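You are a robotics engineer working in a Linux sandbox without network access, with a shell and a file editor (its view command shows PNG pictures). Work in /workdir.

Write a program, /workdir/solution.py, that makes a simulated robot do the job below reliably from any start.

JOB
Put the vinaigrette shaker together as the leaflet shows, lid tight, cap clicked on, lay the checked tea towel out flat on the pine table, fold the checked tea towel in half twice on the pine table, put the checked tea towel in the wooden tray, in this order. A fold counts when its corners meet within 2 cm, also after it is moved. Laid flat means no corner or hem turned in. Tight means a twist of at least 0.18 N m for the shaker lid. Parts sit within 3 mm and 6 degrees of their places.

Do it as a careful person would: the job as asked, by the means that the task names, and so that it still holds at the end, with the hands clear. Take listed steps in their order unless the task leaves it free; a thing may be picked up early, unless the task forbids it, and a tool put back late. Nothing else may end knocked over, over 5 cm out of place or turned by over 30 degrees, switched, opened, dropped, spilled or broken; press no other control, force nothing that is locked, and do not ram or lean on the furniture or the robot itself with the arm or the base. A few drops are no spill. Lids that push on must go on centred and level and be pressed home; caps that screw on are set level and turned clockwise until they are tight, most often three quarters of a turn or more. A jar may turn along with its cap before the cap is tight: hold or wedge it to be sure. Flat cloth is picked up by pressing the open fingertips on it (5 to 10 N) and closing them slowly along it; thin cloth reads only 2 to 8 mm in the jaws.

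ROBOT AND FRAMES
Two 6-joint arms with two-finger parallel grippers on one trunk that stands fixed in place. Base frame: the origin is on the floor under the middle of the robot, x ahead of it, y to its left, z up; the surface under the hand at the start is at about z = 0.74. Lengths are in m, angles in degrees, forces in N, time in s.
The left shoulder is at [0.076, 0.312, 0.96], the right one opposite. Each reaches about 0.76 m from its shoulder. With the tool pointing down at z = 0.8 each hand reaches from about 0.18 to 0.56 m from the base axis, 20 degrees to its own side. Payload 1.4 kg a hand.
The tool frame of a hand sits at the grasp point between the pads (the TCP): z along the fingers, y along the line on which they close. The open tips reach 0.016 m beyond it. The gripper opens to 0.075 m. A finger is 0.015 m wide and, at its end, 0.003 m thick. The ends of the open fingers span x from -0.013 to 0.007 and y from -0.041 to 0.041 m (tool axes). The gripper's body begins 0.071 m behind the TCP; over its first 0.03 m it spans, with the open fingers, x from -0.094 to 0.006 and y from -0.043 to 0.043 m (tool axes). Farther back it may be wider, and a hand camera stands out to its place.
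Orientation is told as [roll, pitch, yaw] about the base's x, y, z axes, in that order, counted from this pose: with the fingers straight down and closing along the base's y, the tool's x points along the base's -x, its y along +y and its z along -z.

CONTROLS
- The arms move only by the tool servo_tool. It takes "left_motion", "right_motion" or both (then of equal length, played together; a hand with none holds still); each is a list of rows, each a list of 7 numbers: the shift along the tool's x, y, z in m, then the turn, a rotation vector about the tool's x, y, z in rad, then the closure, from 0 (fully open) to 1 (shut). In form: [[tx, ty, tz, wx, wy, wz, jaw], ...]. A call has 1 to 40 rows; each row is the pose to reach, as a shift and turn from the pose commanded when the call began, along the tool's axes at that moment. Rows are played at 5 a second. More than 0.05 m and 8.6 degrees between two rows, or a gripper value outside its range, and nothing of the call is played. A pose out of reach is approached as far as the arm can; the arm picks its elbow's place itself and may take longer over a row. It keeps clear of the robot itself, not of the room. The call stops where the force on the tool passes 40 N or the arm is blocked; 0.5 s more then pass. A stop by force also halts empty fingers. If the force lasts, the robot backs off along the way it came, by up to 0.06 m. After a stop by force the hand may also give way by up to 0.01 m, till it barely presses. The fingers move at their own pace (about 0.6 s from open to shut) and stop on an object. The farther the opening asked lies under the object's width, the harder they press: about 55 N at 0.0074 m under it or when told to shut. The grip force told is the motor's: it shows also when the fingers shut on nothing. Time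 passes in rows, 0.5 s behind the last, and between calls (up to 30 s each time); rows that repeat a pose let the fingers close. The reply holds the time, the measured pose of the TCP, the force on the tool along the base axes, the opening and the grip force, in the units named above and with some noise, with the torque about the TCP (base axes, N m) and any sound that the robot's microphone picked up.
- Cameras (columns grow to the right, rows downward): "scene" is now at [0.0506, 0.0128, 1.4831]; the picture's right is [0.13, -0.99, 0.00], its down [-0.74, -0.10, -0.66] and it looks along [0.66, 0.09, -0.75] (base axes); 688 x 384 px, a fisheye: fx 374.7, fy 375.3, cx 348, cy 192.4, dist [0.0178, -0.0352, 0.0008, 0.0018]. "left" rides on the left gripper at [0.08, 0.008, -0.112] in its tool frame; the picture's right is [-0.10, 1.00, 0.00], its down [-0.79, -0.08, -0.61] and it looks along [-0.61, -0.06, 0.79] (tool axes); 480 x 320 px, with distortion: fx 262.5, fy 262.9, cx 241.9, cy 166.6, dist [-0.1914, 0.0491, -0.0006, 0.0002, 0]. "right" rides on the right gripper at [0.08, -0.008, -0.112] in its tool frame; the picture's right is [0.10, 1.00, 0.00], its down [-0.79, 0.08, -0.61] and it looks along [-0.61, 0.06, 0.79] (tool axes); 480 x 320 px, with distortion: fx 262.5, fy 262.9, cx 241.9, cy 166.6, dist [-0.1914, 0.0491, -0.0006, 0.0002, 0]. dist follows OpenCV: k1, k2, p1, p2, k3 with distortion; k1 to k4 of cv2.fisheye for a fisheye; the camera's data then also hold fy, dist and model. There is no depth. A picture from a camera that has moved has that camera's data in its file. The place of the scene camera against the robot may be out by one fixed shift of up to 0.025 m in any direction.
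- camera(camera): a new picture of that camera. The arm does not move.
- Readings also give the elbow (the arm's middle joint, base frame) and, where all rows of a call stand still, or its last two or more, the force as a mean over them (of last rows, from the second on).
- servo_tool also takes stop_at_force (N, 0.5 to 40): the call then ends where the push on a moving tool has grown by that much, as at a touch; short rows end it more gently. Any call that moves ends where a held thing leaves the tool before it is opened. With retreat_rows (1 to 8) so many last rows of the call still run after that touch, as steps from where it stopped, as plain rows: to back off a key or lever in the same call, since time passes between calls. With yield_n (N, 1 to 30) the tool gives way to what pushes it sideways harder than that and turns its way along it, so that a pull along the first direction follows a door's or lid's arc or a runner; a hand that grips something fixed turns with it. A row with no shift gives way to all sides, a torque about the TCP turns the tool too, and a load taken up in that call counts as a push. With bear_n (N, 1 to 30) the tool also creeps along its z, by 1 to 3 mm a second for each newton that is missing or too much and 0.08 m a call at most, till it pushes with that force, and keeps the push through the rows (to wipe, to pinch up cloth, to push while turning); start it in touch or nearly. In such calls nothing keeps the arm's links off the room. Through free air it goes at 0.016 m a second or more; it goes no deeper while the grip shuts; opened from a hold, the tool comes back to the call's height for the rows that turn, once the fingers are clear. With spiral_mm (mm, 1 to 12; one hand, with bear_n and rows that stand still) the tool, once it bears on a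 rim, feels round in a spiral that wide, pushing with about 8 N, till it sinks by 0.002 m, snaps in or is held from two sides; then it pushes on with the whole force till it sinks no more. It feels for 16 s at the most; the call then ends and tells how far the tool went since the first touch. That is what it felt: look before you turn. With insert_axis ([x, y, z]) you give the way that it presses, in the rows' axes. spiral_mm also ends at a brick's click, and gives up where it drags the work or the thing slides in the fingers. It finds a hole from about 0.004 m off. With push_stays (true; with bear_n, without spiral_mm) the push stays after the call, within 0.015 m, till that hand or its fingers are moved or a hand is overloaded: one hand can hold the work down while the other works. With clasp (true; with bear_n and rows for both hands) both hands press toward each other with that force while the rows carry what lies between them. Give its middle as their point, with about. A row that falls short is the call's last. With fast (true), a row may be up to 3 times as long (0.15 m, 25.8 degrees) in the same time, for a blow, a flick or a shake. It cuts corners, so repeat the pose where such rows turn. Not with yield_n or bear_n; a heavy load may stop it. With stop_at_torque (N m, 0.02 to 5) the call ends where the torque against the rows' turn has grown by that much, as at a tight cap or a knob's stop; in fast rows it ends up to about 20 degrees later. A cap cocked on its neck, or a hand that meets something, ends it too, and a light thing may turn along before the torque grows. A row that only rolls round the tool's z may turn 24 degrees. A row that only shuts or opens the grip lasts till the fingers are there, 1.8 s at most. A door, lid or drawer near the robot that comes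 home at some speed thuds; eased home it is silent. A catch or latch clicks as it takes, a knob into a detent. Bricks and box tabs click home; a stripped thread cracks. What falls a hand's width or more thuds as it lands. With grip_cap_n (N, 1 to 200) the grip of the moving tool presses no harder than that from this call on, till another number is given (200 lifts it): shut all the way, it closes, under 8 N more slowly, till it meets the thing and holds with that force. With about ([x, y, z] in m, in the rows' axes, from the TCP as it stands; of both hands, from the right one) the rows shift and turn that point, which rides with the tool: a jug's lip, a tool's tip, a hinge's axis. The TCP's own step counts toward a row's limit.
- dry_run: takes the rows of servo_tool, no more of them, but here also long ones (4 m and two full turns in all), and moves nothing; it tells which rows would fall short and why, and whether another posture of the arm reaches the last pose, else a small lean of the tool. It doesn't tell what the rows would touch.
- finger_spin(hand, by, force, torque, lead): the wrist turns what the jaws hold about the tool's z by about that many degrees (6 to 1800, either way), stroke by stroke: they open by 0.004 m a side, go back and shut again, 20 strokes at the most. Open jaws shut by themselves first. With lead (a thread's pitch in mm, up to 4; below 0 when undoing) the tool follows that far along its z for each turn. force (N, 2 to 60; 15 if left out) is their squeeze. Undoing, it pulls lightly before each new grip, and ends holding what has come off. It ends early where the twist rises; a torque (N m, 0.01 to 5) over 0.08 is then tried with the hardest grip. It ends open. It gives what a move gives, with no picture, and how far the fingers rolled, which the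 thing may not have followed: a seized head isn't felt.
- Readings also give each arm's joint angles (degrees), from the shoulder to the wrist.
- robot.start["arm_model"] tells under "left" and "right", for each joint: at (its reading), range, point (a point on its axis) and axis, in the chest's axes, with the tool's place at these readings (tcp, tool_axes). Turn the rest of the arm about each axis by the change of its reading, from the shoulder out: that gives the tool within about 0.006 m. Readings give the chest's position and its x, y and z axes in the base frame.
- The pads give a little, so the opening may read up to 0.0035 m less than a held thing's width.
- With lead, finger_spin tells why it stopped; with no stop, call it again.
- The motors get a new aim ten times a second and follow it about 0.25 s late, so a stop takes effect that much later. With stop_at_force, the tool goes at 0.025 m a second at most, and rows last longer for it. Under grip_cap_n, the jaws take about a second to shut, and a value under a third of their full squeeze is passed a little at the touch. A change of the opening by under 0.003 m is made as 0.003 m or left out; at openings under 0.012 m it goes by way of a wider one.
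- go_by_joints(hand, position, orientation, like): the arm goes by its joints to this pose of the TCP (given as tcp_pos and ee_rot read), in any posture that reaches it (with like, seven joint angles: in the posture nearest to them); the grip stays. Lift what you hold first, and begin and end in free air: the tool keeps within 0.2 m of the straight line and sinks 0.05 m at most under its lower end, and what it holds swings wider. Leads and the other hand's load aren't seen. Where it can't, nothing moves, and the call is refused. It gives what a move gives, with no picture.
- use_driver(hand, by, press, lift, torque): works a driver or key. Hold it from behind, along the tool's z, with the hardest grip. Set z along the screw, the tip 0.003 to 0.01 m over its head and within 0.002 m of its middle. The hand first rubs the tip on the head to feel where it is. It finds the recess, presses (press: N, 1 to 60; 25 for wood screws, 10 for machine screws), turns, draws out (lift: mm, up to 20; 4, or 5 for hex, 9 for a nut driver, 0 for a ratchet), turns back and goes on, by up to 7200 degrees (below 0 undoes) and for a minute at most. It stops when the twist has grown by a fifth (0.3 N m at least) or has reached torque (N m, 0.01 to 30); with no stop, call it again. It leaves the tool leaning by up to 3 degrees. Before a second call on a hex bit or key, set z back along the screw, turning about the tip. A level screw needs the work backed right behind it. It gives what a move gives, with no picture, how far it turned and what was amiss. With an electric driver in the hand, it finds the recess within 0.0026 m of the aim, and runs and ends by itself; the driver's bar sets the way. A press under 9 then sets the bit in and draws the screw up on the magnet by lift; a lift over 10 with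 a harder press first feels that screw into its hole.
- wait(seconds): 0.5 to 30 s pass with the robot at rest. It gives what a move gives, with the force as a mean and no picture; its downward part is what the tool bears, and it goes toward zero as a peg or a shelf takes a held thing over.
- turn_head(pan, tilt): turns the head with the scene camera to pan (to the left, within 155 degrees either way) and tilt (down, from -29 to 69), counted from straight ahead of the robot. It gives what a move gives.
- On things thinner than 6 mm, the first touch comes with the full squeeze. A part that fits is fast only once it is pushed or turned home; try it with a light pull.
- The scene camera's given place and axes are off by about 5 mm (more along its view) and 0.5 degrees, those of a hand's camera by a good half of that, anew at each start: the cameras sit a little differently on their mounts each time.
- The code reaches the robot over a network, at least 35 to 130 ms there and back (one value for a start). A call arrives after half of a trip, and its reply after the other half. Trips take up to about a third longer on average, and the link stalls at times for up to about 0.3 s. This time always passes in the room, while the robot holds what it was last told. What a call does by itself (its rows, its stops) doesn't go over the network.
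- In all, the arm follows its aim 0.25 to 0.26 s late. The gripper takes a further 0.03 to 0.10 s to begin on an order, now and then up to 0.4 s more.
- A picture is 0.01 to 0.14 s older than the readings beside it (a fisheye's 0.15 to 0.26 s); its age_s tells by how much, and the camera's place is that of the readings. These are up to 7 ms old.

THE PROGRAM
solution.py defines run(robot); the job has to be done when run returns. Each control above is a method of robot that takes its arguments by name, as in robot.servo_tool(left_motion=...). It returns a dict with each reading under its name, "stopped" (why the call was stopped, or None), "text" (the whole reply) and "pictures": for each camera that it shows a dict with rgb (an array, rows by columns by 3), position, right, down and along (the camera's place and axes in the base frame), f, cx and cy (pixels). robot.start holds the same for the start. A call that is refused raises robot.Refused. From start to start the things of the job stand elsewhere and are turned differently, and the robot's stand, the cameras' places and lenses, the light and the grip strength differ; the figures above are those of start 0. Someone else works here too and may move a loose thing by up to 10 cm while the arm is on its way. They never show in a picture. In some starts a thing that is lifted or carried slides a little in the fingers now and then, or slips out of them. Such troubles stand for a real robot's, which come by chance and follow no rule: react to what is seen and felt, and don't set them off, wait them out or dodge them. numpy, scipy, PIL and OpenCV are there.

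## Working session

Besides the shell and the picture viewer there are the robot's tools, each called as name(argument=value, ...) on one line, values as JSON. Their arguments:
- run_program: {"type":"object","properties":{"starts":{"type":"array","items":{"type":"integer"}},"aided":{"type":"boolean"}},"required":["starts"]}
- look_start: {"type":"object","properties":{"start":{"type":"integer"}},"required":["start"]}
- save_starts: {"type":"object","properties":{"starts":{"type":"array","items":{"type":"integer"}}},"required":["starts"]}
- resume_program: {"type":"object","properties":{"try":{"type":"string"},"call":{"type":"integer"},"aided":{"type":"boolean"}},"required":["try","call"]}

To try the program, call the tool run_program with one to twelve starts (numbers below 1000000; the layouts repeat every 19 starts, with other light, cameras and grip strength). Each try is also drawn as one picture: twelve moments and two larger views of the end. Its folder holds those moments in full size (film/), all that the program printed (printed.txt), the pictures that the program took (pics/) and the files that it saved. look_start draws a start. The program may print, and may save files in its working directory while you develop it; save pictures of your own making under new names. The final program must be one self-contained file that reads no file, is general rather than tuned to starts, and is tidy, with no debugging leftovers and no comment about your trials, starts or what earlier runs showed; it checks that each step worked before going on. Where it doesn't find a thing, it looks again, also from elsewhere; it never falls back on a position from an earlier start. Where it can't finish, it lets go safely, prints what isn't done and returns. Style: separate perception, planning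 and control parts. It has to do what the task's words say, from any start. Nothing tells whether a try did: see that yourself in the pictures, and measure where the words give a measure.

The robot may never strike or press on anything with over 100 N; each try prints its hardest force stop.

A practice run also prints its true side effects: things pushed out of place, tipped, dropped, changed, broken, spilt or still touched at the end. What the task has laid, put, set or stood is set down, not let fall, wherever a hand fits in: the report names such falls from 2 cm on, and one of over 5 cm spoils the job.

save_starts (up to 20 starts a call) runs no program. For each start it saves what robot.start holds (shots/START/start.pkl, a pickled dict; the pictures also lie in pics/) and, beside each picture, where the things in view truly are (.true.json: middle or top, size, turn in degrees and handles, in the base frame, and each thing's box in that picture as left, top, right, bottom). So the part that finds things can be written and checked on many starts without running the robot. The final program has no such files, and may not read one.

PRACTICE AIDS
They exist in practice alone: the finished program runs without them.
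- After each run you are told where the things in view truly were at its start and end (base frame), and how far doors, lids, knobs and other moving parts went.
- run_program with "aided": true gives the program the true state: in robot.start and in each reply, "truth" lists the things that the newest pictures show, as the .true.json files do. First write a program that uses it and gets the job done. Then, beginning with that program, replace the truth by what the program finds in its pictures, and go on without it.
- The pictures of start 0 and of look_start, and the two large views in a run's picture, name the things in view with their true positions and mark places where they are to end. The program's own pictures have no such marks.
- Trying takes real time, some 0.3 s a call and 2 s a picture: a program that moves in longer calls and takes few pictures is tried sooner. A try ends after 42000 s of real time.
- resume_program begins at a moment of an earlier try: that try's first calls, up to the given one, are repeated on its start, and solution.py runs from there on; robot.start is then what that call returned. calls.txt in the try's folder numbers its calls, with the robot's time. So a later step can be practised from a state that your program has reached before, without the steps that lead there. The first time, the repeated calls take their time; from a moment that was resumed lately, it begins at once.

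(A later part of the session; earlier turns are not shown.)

View /workdir/view/a.png

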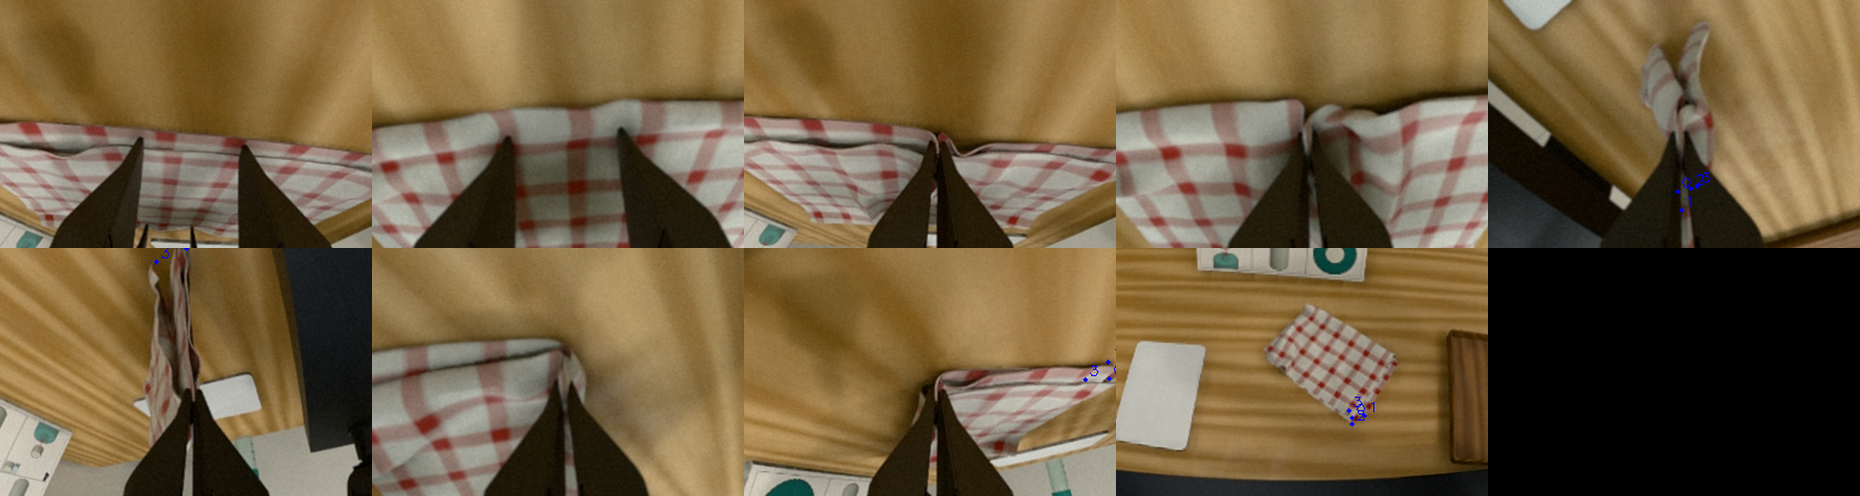

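```bash
cd /workdir/dev; cp -r src src_bak_101; python3 - <<'E'
s=open('src_bak_074/60_towel.py').read()
i=s.index('class TowelJob'); j=s.find('\nclass ',i+10)
print(s[i:j if j>0 else None])
E
cat x14.py; sed -n 60,70p src/23_layout.py; cat build.py
```

```text
class TowelJob(ClothHandler):
    """Opens the towel out, folds it and puts it away."""

    def __init__(self, rig, layout, parts):
        super().__init__(rig, layout, parts)
        self.spread = plan_spread(layout)

    def abreast(self, stations, span, inward=90, **options):
        """Takes both hands, `span` apart, through (along, z) stations over the towel's place."""
        self.carry({arm: [(self.spread.at(along, arm.side * span / 2, z), self.spread.yaw - arm.side * inward)
                          for along, z in stations] for arm in self.rig.arms}, **options)

    def stretch(self, station, span, widest, inward=90):
        """Moves the hands apart till the cloth holds them back. Returns its length between them."""
        self.abreast([station], span, inward)
        while span < widest:
            span += 0.014
            self.abreast([station], span, inward, free=False)
            apart = norm(fingertips(self.rig.left) - fingertips(self.rig.right))
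            asked = norm(self.rig.left.target.to_base(TIPS) - self.rig.right.target.to_base(TIPS))
            trace("stretch", asked, apart, self.rig.right.force[1] - self.rig.left.force[1])  #DBG
            if asked - apart > 0.008:
                break
        trace("stretched", apart, towel_truth(self.rig.look() and None))  #DBG
        return apart

    def take_ends(self):
        """Hangs the towel from one hand and trails its lowest corner over the table for the other."""
        left, right = self.rig.arms
        far, aside = heading(0), heading(90)
        self.pinch_corner(right, replace(self.survey().tip_toward(far), inward=-far), True, inset=0.025)
        start, y = right.target.p, min(self.spread.centre[1] + 0.17, 0.07)
        self.carry({right: [(vec(start[0] - 0.04, start[1], 0.9), None), (vec(0.42, y - 0.04, 1.1), 200),
                            (vec(0.4, y, 1.38), 210)]}, hold=6)
        self.carry({right: [(vec(0.4, y - 0.1, 1.31), 180), (vec(0.4, y - 0.3, 1.17), 140),
                            (vec(0.4, y - 0.52, 1.0), 110)]})
        tip = self.survey().tip_toward(aside)
        tip = self.close_look(left, tip, False).tip_toward(aside, tip.tip, 0.05) or tip
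        trace("trailed", tip, towel_truth(tip))  #DBG
        self.pinch_corner(left, tip, False, inset=0.022)

    def lay_doubled(self, shortest):
        """Lays the towel, held at the ends of a diagonal, so that the other two corners point at the robot.

        Returns the view of it, and those corners by the hand that each is nearer to.
        """
        self.carry({arm: [(at_height(arm.target.p, max(arm.target.p[2], 0.9)), None)] for arm in self.rig.arms}, hold=0)
        self.abreast([(-0.04, 1.09)], shortest - 0.04, hold=0)
        span = self.stretch((-0.1, 1.09), shortest, 0.63) - 0.012
        self.abreast([(-0.14, 1.05), (-0.02, 0.95), (0.14, 0.82)], span)
        cloth = self.survey()
        flaps = {arm: cloth.corner_near(Corner(self.spread.at(-0.1, arm.side * 0.085), heading(self.spread.yaw)), 0.1)
                 for arm in self.rig.arms}
        trace("flaps", [c and (c.tip, round(c.angle), len(cloth.weave_at(c, 0.005).points), towel_truth(c)) for c in flaps.values()], towel_truth())  #DBG
        if None in flaps.values() or flaps[self.rig.left] is flaps[self.rig.right]:
            raise Trouble("the towel's corners do not show")
        top = max(flaps, key=lambda arm: len(cloth.weave_at(flaps[arm], 0.005).points))
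        return flaps, top

    def put_down(self, *arms):
        self.carry({arm: [(self.low(arm.target.to_base(TIPS)), None)] for arm in arms}, pace=0.015)
        self.release(*arms)

    def take_flaps(self, flaps, top):
        """Lets go of the doubled towel and takes it by its two flaps, the upper one first."""
        self.put_down(*self.rig.arms)
        self.withdraw(self.rig.other(top))
        self.pinch_corner(top, self.find_corner(top, flaps[top], False), False)
        self.carry({top: [(top.target.p + vec(0.04, 0.14 * top.side, 0.05), -30 * top.side)]})
        under = self.rig.other(top)
        self.pinch_corner(under, self.find_corner(under, flaps[under], False), False)

    def take_hem(self, flaps, top):
        """Changes one hand over to the upper flap, so that a long hem runs between the hands."""
        self.put_down(top)
        self.pinch_corner(top, self.find_corner(top, flaps[top], False), False)
        self.carry({top: [(top.target.p + vec(0.03, 0, 0.12), None)]}, hold=0)

    def lay_from_hem(self):
        """Hangs the towel by the hem that is held and draws it out over the table, toward the robot."""
        span = self.stretch((0.07, 1.13), 0.41, 0.53, 45) - 0.004
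        self.spread = plan_spread(self.layout, (0.72 * span, span + 0.01))
        far, near, drop = room_beyond(self.layout, self.spread), 0.012 - self.spread.size[0] / 2, self.spread.size[0]
        way = laying(drop)
        self.abreast([(far, way[0][1])], span, 45, hold=5)
        self.abreast([(max(far - ahead, near), z) for ahead, z in way[1:]] + [(near, TABLE + 0.012)], span, 45)
        self.release(*self.rig.arms)
        self.withdraw()

def shaker_first(robot):
    rig=Rig(robot); layout,views=calibrate(rig); job=ShakerJob(rig,layout,views)
    checkpoint('cal',rig,(layout,job.parts))
    for k,(name,step) in enumerate(job.steps()):
        for tries in range(3):
            try: step(); break
            except Trouble as t:
                trace('TROUBLE',name,t,level=0); job.free_hands()
        else: break
    park(rig); rig.look(); trace(truths()); checkpoint('done',rig,(layout,job.parts))
    return rig,layout,job.parts
def gaps():
    c=np.array(TRUTH['checked tea towel']['own_corners']); return 'sides',(norm(c-np.roll(c,-1,0))*1000).round(0),'diag',(norm(c[:2]-c[2:])*1000).round(0)
def box(job):
    cloth=job.survey(); (cx,cy),(w,h),a=cv2.minAreaRect(cloth.contour.astype(np.float32))
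    if w<h: w,h,a=h,w,a+90
    return Slab(vec(cx,cy),wrap(a-90,180)+90,(w,h))
def across(job,arm,point,yaw,inward,gap):
    for s in (0,0.006,0.012,0.018,0.024,0.03):
        pose=plan_pinch(arm,point+heading(inward)*s,[(0,yaw),(0,yaw+180)],job.room,gap)
        if pose: break
    trace('across',s); job.pinch(arm,pose,inward,gap)
def fold1(job):
    rig=job.rig; S=job.spread; cloth=job.survey(); trace('laid',towel_truth(),*gaps(),level=0); near={}; far={}
    for arm in rig.arms:
        for d,u in ((near,-1),(far,1)):
            g=Corner(S.at(u*S.size[0]/2,arm.side*S.size[1]/2),heading(S.yaw-arm.side*(90+45*u)))
            c=cloth.corner_near(g,0.07) or cloth.tip_toward(-g.inward); c.inward=g.inward
            d[arm]=c
    for arm in rig.arms:
        for d,facing in ((near,False),(far,True)):
            try: d[arm]=replace(job.find_corner(arm,d[arm],facing),inward=d[arm].inward)
            except Trouble as t: trace(t)
        job.pinch_corner(arm,far[arm],True)
    checkpoint('far',rig,(job.layout,job.parts,S,near,far,list(job.grips.values())))
    job.carry({arm:[(p,None) for p in arch(at_height(far[arm].tip+INSET*far[arm].inward,TABLE+0.015),at_height(near[arm].tip+INSET*near[arm].inward,TABLE+0.015))] for arm in rig.arms},pace=0.02)
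    rig.look(); trace(towel_truth(),[fingertips(a)-near[a].tip for a in rig.arms])
    job.release(*rig.arms); job.withdraw()
def fold2(job,variant):
    R=job.rig.right; B=box(job); trace('fold1',towel_truth(),*gaps(),B,level=0); checkpoint('fold1',job.rig,(job.layout,job.parts,job.spread)); l=B.size[0]/2
    if variant==0:
        across(job,R,B.at(-l+0.008,0),B.yaw-90,B.yaw,0.05)
        job.carry({R:[(p,None) for p in arch(B.at(-l+0.012,0,TABLE+0.02),B.at(l-0.012,0,TABLE+0.02))]},pace=0.02)
    else:
        across(job,R,B.at(0,0),B.yaw-90,B.yaw,0.06); way=laying(l)
        job.carry({R:[(B.at(0,0,way[0][1]+0.02),None),(B.at(0.17,0,way[0][1]+0.02),None)]},pace=0.018,hold=5); job.rig.look(); trace('hang',towel_truth())
        job.carry({R:[(B.at(0.17-d*1.2,0,z),None) for d,z in way[1:]]+[(B.at(-0.16,0,TABLE+0.012),None)]},pace=0.02)
    job.rig.look(); trace(towel_truth()); job.release(R); job.withdraw(R)
def stow(job,variant,end):
    """end: +1 the left end, -1 the right one"""
    R=job.rig.right; B=box(job); trace('fold2',towel_truth(),*gaps(),B,level=0); checkpoint('fold2',job.rig,(job.layout,job.parts,job.spread)); l=B.size[0]; T=job.layout.tray
    across(job,R,B.at(end*(l/2-0.01),0),B.yaw-90,B.yaw+90+90*end,0.055); way=laying(l)
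    d=1 if variant==0 else -1; stop=d*(l/2-0.012); start=-d*(0.135 if variant==0 else 0.2); top=way[0][1]+0.04; inward=T.yaw+90+90*d
    job.carry({R:[(B.at(end*l*0.1,0,TABLE+l*0.8),None),(B.at(-end*l*0.2,0,top),None),(T.at(start,0,top),inward)]},pace=0.018,hold=5); job.rig.look(); trace('hang',towel_truth())
    s=abs(stop-start)/l/1.04
    job.carry({R:[(T.at(start+d*a*s,0,z+0.008),None) for a,z in way[1:]]+[(T.at(stop,0,TABLE+0.018),None)]},pace=0.018)
    job.rig.look(); trace(towel_truth()); job.release(R,gap=0.035); job.withdraw(R); job.survey(); trace('stowed',towel_truth(),*gaps(),level=0)
def body(robot):
    rig,layout,parts=shaker_first(robot); job=TowelJob(rig,layout,parts.values()); job.parts=parts; L,R=rig.arms
    for tries in range(3):
        try:
            job.take_ends(); job.take_flaps(*job.lay_doubled(0.46)); job.take_hem(*job.lay_doubled(0.52)); job.lay_from_hem(); break
        except Trouble as t:
            trace('TROUBLE',t,level=0)
            if job.grips: job.put_down(*job.grips)
            job.withdraw()
    checkpoint('laid',rig,(layout,parts,job.spread))
    k=int(np.asarray(robot.start['pictures']['scene']['rgb']).sum())%4; trace('variant',k,level=0)
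    fold1(job); fold2(job,min(k,1))
    stow(job,*[(1,-1),(1,-1),(0,-1),(0,1)][k])
    def at(points, image):
        """The values of a WORKTOP map under these points."""
        cells = np.moveaxis(WORKTOP.cells(points), -1, 0)
        return ndimage.map_coordinates(image.astype(np.float32), cells, order=0, mode="nearest")

    def towel(self, view, grid):
        points = grid.points(0)
        edge = self.board.distance(points)
        white = (edge < 0.005) | (self.at(points, grown(self.leaflet, 1) | ~self.table) > 0)
        return towel_mask(view, grid, white, edge < -0.004)
"""build.py final | build.py EXPERIMENT.py [try checkpoint]"""
import sys, glob, pickle, zlib, base64
def source(debug):
    s = ''.join(open(f).read() for f in sorted(glob.glob('/workdir/dev/src/*.py')))
    if debug: return s + open('/workdir/dev/dbg.py').read()
    return ''.join(l for l in s.splitlines(True) if '#DBG' not in l)
if __name__ == '__main__':
    if sys.argv[1] == 'final': s = source(False)
    else:
        s = source(True)
        if len(sys.argv) > 2:
            st = pickle.load(open(f'/workdir/runs/{sys.argv[2]}/log.pkl', 'rb'))['states'][sys.argv[3]]
            s += f'\nBLOB = {base64.b64encode(zlib.compress(pickle.dumps(st)))!r}\n'; print('resume', sys.argv[2], 'call', st[0])
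        s += '\n' + open(sys.argv[1]).read() + '\ndef run(robot): debug_run(robot, body)\n'
    compile(s, 'solution.py', 'exec'); open('/workdir/solution.py', 'w').write(s)
```

```bash
cd /workdir/dev; ls ../runs | grep -E "^0(2[3-9]|30)_" | tr '\n' ' '; cat > w2.py <<'E'
"""w2.py PREFIX WORD [cols scale] : scene views taken just before trace lines with WORD"""
from env import *
from v9 import mark
import glob
ims=[]
for d in sorted(glob.glob(f'/workdir/runs/{sys.argv[1]}_*')):
    r=d.split('/')[-1]
    try: L=load_log(r)
    except Exception as e: print(r,e); continue
    for l in L['lines']:
        if l.split(' ')[1:2] and l.split(' ')[1] in sys.argv[2].split(','):
            n=int(l[1:l.index(']')]); vs=[v for v in L['views'] if v.fisheye and v.call<=n]
            im=cv2.resize(mark(vs[-1])[90:370,130:570],(550,350),interpolation=cv2.INTER_CUBIC)
            cv2.putText(im,f"{r[9:]}:{n} {l.split(' ')[1]}",(4,20),0,0.7,(255,255,0),2); ims.append(im)
print(len(ims)); show(ims[:30],int(sys.argv[3]) if len(sys.argv)>3 else 5,float(sys.argv[4]) if len(sys.argv)>4 else 0.65)
E
python3 w2.py 030 trailed,flaps,laid 6 0.6
```

```text
023_start38 023_start48 024_start38 024_start40 024_start48 025_start38 025_start40 025_start44 025_start48 026_start38 027_start40 027_start43 027_start44 027_start45 027_start48 027_start54 028_start19 028_start21 028_start23 028_start26 029_start19 029_start21 029_start22 029_start23 029_start24 029_start26 030_start57 030_start58 030_start59 030_start60 030_start61 030_start62 030_start63 030_start66 030_start67 030_start73 35
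```

View /workdir/view/a.png

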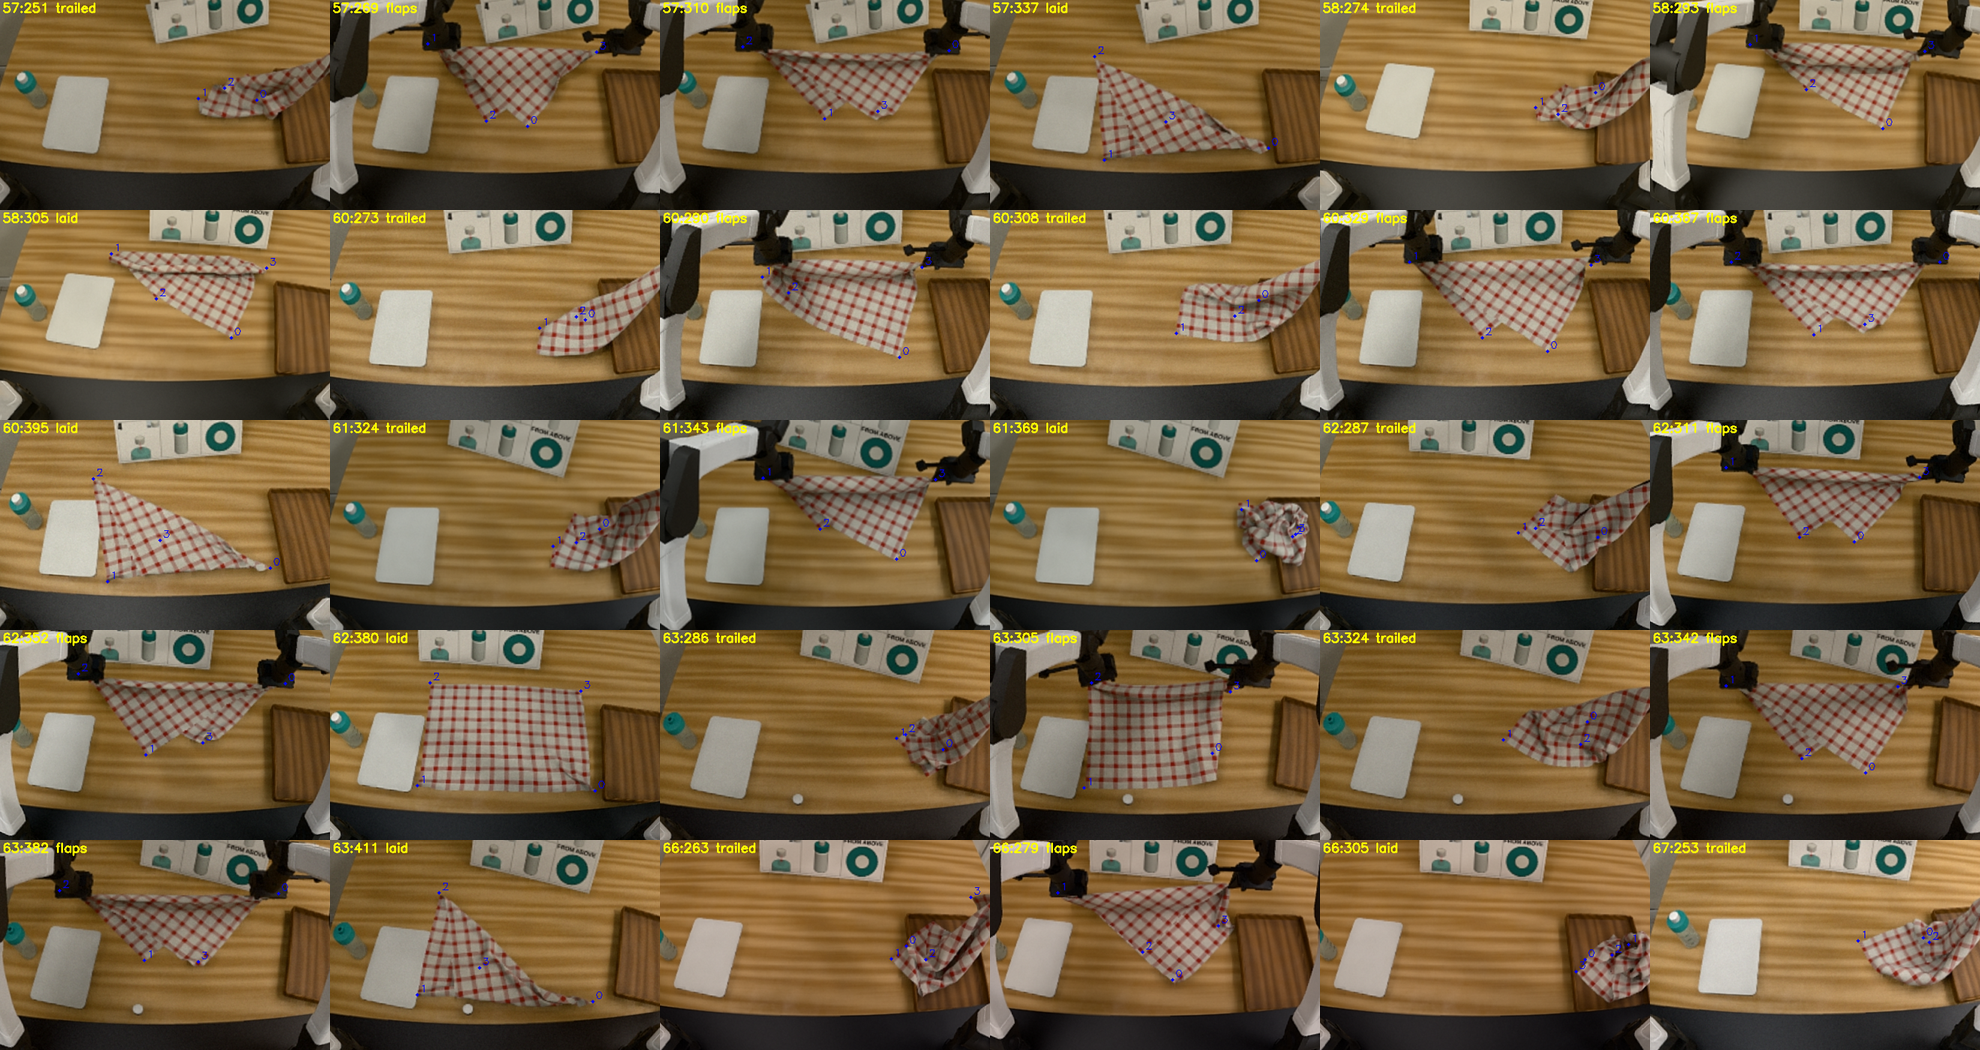

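```bash
cd /workdir/dev; wc -l src/*.py; cat src/60_towel.py
```

```text
   215 src/10_geometry.py
   256 src/20_view.py
   104 src/22_calibration.py
    69 src/23_layout.py
   364 src/24_parts.py
   201 src/26_cloth.py
   314 src/30_planning.py
   157 src/32_cloth_planning.py
   265 src/40_control.py
    37 src/50_job.py
   343 src/52_shaker.py
   214 src/60_towel.py
  2539 total


PINCH_GAP = 0.05


def fingertips(arm):
    return arm.pose.to_base(TIPS)


class ClothHandler:
    """Pinches, moves and lets go of cloth."""

    def __init__(self, rig, layout, parts):
        self.rig, self.layout = rig, layout
        self.room = Room(layout, parts, heap=False)
        self.holding, self.sag = set(), {arm: 0.0 for arm in rig.arms}

    def survey(self):
        return Cloth(self.rig.look(), self.layout)

    def glance(self, arm, point):
        return Cloth(self.rig.look(arm), self.layout, patch(point))

    def plan(self, arm, point, yaws, gap=PINCH_GAP):
        pose = plan_pinch(self.rig.arms, arm, point, yaws, self.room, gap)
        if pose is None:
            raise Trouble(f"the {arm.name} hand cannot get at the towel")
        return pose

    def hover(self, arm, pose):
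        """Brings the open hand over a pose, to where its camera has a good view of the place."""
        self.rig.travel(arm, overhead(arm, pose, pose.p[2] + 0.065), hold=3, gap=WIDEST, grip_cap_n=200)

    def press_on(self, arm, pose, gap, force, within=0.0025):
        """Sets the open fingertips down at a pose. Returns that pose at the height where they came to rest."""
        rig, push = self.rig, 0.0
        rig.straight({arm: pose.raised(0.02)}, pace=0.015, gap=gap)
        rig.settle({arm: pose.raised(0.02)}, within=within, tries=4)
        rig.straight({arm: pose.raised(0.004)}, pace=0.006, free=False)
        for _ in range(6):
            if arm.force[2] > force:
                break
            push += np.clip(force + 1.5 - arm.force[2], 0, 4)
            rig.follow({arm: [pose.raised(0.004)]}, least=2, push={arm: -UP * push})
        trace("pressed", (arm.pose.p - pose.p) * 1000, arm.force[2], push)  #DBG
        self.sag[arm] = arm.pose.p[2] - pose.p[2]
        return pose.raised(self.sag[arm])

    def level(self, arm, pose, gap):
        """Tips the pressing hand till both fingers bear. Returns the pose, tipped likewise."""
        axis, gain, levers = unit(np.cross(pose.R[:, 1], UP)), 4.5, [0]
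        for _ in range(4):
            levers.append((arm.torque - np.cross(pose.R @ TIPS, arm.force)) @ axis / max(arm.force[2], 3))
            if abs(levers[-1]) < 0.25 * gap:
                break
            gain /= 2 if levers[-1] * levers[-2] < 0 else 1
            turn = rotation(axis * np.clip(gain * levers[-1] * arm.force[2], -1.2, 1.2))
            self.rig.nudge({arm: arm.target.turned(turn, arm.target.to_base(TIPS))})
        trace("level", arm.name, mm(levers[1:]), round(math.degrees(arm.pose.R[2, 1]), 2))  #DBG
        return pose.turned(rotation(axis * math.degrees(arm.pose.R[2, 1] - pose.R[2, 1])), pose.to_base(TIPS))

    def work_jaws(self, shifts, gap, rows=8):
        """Opens or shuts the fingers on cloth while the hands shift by {arm: vector}.

        Cloth that gives in the jaws ends a call as if it had been dropped, so the call is taken up again.
        """
        goals, push = {arm: [arm.target.shifted(shift)] for arm, shift in shifts.items()}, {arm: arm.load for arm in shifts}
        for _ in range(4):
            with contextlib.suppress(Dropped):
                return self.rig.follow(goals, gap=gap, push=push, least=rows, hold=3, free=False)
            for arm in shifts:
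                arm.gap, rows = arm.opening, 4

    def close_on(self, arm, pose, shift):
        """Shuts the pressing fingers along the cloth and lifts them clear."""
        self.work_jaws({arm: shift}, 0)
        self.rig.straight({arm: pose.shifted(at_height(fingertips(arm) - pose.to_base(TIPS), 0.006))}, pace=0.01)
        trace("pinched", arm.name, arm.opening, round(yaw_of(arm.pose)), round(angle_between(arm.pose.R[:, 2], -UP)), towel_held(arm))  #DBG
        self.holding.add(arm)
        self.check_grips()

    def plough(self, arm, pose, way, gap):
        """Pins the cloth with one fingertip and pushes its hem up against that, along `way`, with the other."""
        pose = pose.turned(rotation(np.cross(way, UP) * 1.5), pose.to_base(TIPS)).raised(0.001)
        self.close_on(arm, self.level(arm, self.press_on(arm, pose, gap, 8, 0.0015), gap), way * gap / 2)

    def take_corner(self, arm, corner, normal, bites):
        """Takes a square corner by the first of the bites that the hand can make. Returns that bite."""
        for bite in bites:
            way = bite.way(corner, normal)
            yaws = [(0, bearing(way) + 90), (0, bearing(way) - 90)]
            pose = plan_pinch(self.rig.arms, arm, bite.pin(corner, normal) - way * bite.gap / 2, yaws, self.room, bite.gap)
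            if pose:
                break
        else:
            raise Trouble(f"the {arm.name} hand cannot get at the towel's corner")
        self.hover(arm, pose)
        seen, sides = self.glance(arm, corner.tip).corner_at(corner, 0.025)
        trace("corner", arm.name, sides, mm(seen.tip - corner.tip), near_truth(seen.tip), bite.slant)  #DBG
        if not sides:
            raise Trouble("a corner of the towel is not where it was")
        self.plough(arm, pose.shifted(seen.tip - corner.tip), way, bite.gap)
        return bite

    def check_grips(self):
        for arm in list(self.holding):
            if arm.opening < 0.0004:
                self.holding.remove(arm)
                raise Dropped(f"the {arm.name} hand has no hold on the towel")

    def carry(self, ways, pace=0.02, **options):
        """Takes the fingertips together along {arm: [Station]}."""
        routes = plan_carry(self.rig.arms, ways)
        trace("carry", round(min(arm_gap(self.rig.arms, dict(zip(routes, ps))) for ps in zip(*routes.values())), 3), [(max(round(angle_between(p.R[:, 2], -UP)) for p in r), round(angle_between(r[-1].R[:, 2], -UP)), round(yaw_of(r[-1])), round(1000 * norm(r[-1].to_base(TIPS) - ways[a][-1].point))) for a, r in routes.items()])  #DBG
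        self.rig.follow(routes, pace=pace, **options)
        self.check_grips()

    def release(self, *arms, gap=0.045):
        self.holding -= set(arms)
        self.work_jaws({arm: np.zeros(3) for arm in arms}, gap, rows=5)

        self.rig.straight({arm: overhead(arm, arm.target, arm.target.p[2] + 0.05) for arm in arms}, pace=0.012, hold=0)

    def withdraw(self, *arms):
        arms = arms or self.rig.arms
        self.rig.straight({arm: overhead(arm, arm.target.shifted(vec(0, 0.05 * arm.side, 0))) for arm in arms}, hold=0)
        park(self.rig, *arms)

    def low(self, point):
        """The place just over whatever lies about a point."""
        heights = ndimage.maximum_filter(self.layout.heights * ~self.layout.leaflet, 19)
        return at_height(point, TABLE + 0.012 + self.layout.at(point[None], heights)[0])


class Folder(ClothHandler):
    """Folds the towel that lies flat."""

    def land(self, ends, way, bites, stances, beyond, aside, floor):
        """Lays the hem that is held onto the corners {arm: Corner} of the layer below, coming along `way`.

        The hands keep their stances, {arm: (yaw, lean)}. They stop `beyond` and `aside` of where their bites
        would put them, with the fingertips `floor` over the table. Returns the corners as they were seen.
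        """
        arms, normal = self.rig.arms, bearing(-way)
        span = norm(np.subtract(*(arm.target.to_base(TIPS)[:2] for arm in arms)))

        def descend(heights, **options):
            pins = np.array([bites[arm].pin(ends[arm], normal) for arm in arms])
            pins = pins.mean(0) + np.outer((0.5, -0.5), unit(pins[0] - pins[1]) * span) + way * beyond + aside
            self.carry({arm: [Station(pin - way * (draping(height) - draping(floor)) + UP * (height + self.sag[arm]),
                                      *stances[arm]) for height in heights] for arm, pin in zip(arms, pins)}, **options)

        descend((0.11, 0.085), hold=3)
        for arm in arms:
            seen, sides = self.glance(arm, ends[arm].tip).corner_at(ends[arm], 0.03)
            trace("under", arm.name, sides, mm(seen.tip - ends[arm].tip), near_truth(seen.tip, 0.04))  #DBG
            ends[arm] = seen
        descend((0.06, 0.04, floor + 0.008), pace=0.01)
        self.rig.settle({arm: arm.target for arm in arms}, within=0.002, tries=2)
        self.rig.straight({arm: arm.target.shifted(way * 0.003 - UP * 0.008) for arm in arms}, pace=0.005)
        spy("landed", *arms)  #DBG
        self.release(*arms)
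        self.withdraw()

    def fold_first(self, sheet, near=0.24, right=(SKEW, SIDEWAYS), left=(SQUARE,), beyond=0.0, floor=0.018, share=0.009):
        """Lifts the towel by its left hem, lays half of it out to the right and the other half back over that."""
        rig, width, length = self.rig, *sheet.size
        bites = {rig.right: self.take_corner(rig.right, sheet.corner(-1, 1), sheet.yaw - 90, right)}
        starts = {rig.right: station_of(rig.right)}
        self.carry({rig.right: [replace(starts[rig.right], lean=starts[rig.right].lean + vec(20, 0, 0))]}, hold=0)
        bites[rig.left] = self.take_corner(rig.left, sheet.corner(1, 1), sheet.yaw - 90, left)
        starts[rig.left] = station_of(rig.left)
        span = norm((starts[rig.left].point - starts[rig.right].point)[:2]) - 0.002
        stances = {arm: (start.yaw - sheet.yaw, start.lean * 0.6) for arm, start in starts.items()}
        hem = min(0.1, self.layout.board.corners()[:, 1].min() - 0.035)
        rows = {rig.right: near + bites[rig.right].side, rig.left: near + bites[rig.right].side + span}
        drop = 0.97 * length - np.mean([bite.depth for bite in bites.values()])

        def in_row(stations, **options):
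            self.carry({arm: [Station(vec(rows[arm], y, TABLE + height + np.mean([b.depth for b in bites.values()]) - bites[arm].depth), *stances[arm]) for y, height in stations]
                        for arm in rig.arms}, **options)

        y = starts[rig.left].point[1]
        self.carry({arm: [replace(start, point=start.point + vec(0, -0.01, 0.06))] for arm, start in starts.items()}, hold=0)
        way = [(hem - ahead, height) for ahead, height in laying(drop) if height > drop - length / 2]
        in_row([(y - 0.07, 0.2), (y - 0.11, 0.36), (hem + 0.02, drop + 0.03), (hem + 0.05, drop + 0.03)], hold=6)
        spy("hang")  #DBG
        in_row(way[1:], hold=2)
        spy("lower")  #DBG
        ends = {arm: Corner(vec(near + (width - 0.012) * (arm.side > 0), hem, TABLE), heading(-90 - 45 * arm.side))
                for arm in rig.arms}
        cloth = self.survey()
        ends = {arm: cloth.corner_at(end, 0.06)[0] for arm, end in ends.items()}
        trace("ends", [near_truth(end.tip) for end in ends.values()])  #DBG
        in_row([(hem - 0.19, 0.185), (hem - 0.15, 0.155)], hold=0)
        self.land(ends, heading(90), bites, stances, beyond, heading(0) * share, floor)

    def fold_second(self, sheet, beyond=0.012, floor=0.014, back=15, far=0.48):
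        """Turns the near half over onto the far one, which is first drawn into easy reach."""
        rig, way = self.rig, heading(sheet.yaw)
        bites = {arm: self.take_corner(arm, sheet.corner(-1, arm.side), sheet.yaw, [SQUARE]) for arm in rig.arms}
        starts = {arm: station_of(arm) for arm in rig.arms}
        ends = {arm: sheet.corner(1, arm.side) for arm in rig.arms}
        slide = max(np.mean([end.tip[0] for end in ends.values()]) - far, 0)
        travel, half = sheet.size[0] - 2 * SQUARE.depth - 0.015, sheet.size[0] / 2 - SQUARE.depth - 0.01
        rise = [(0.006, 0.04), (0.02, 0.085), (half - slide, half), (half - slide + 0.03, half - 0.005)]
        self.carry({arm: [replace(start, point=start.point + way * ahead + UP * (height - 0.006)) for ahead, height in rise]
                    for arm, start in starts.items()}, hold=2)
        spy("top")  #DBG
        cloth = self.survey()
        ends = {arm: cloth.corner_at(replace(end, tip=end.tip - way * slide), 0.05)[0] for arm, end in ends.items()}
        trace("ends", [near_truth(end.tip) for end in ends.values()])  #DBG
        stances = {arm: (start.yaw, start.lean - way * back) for arm, start in starts.items()}
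        self.land(ends, way, bites, stances, beyond, np.zeros(3), floor)
```

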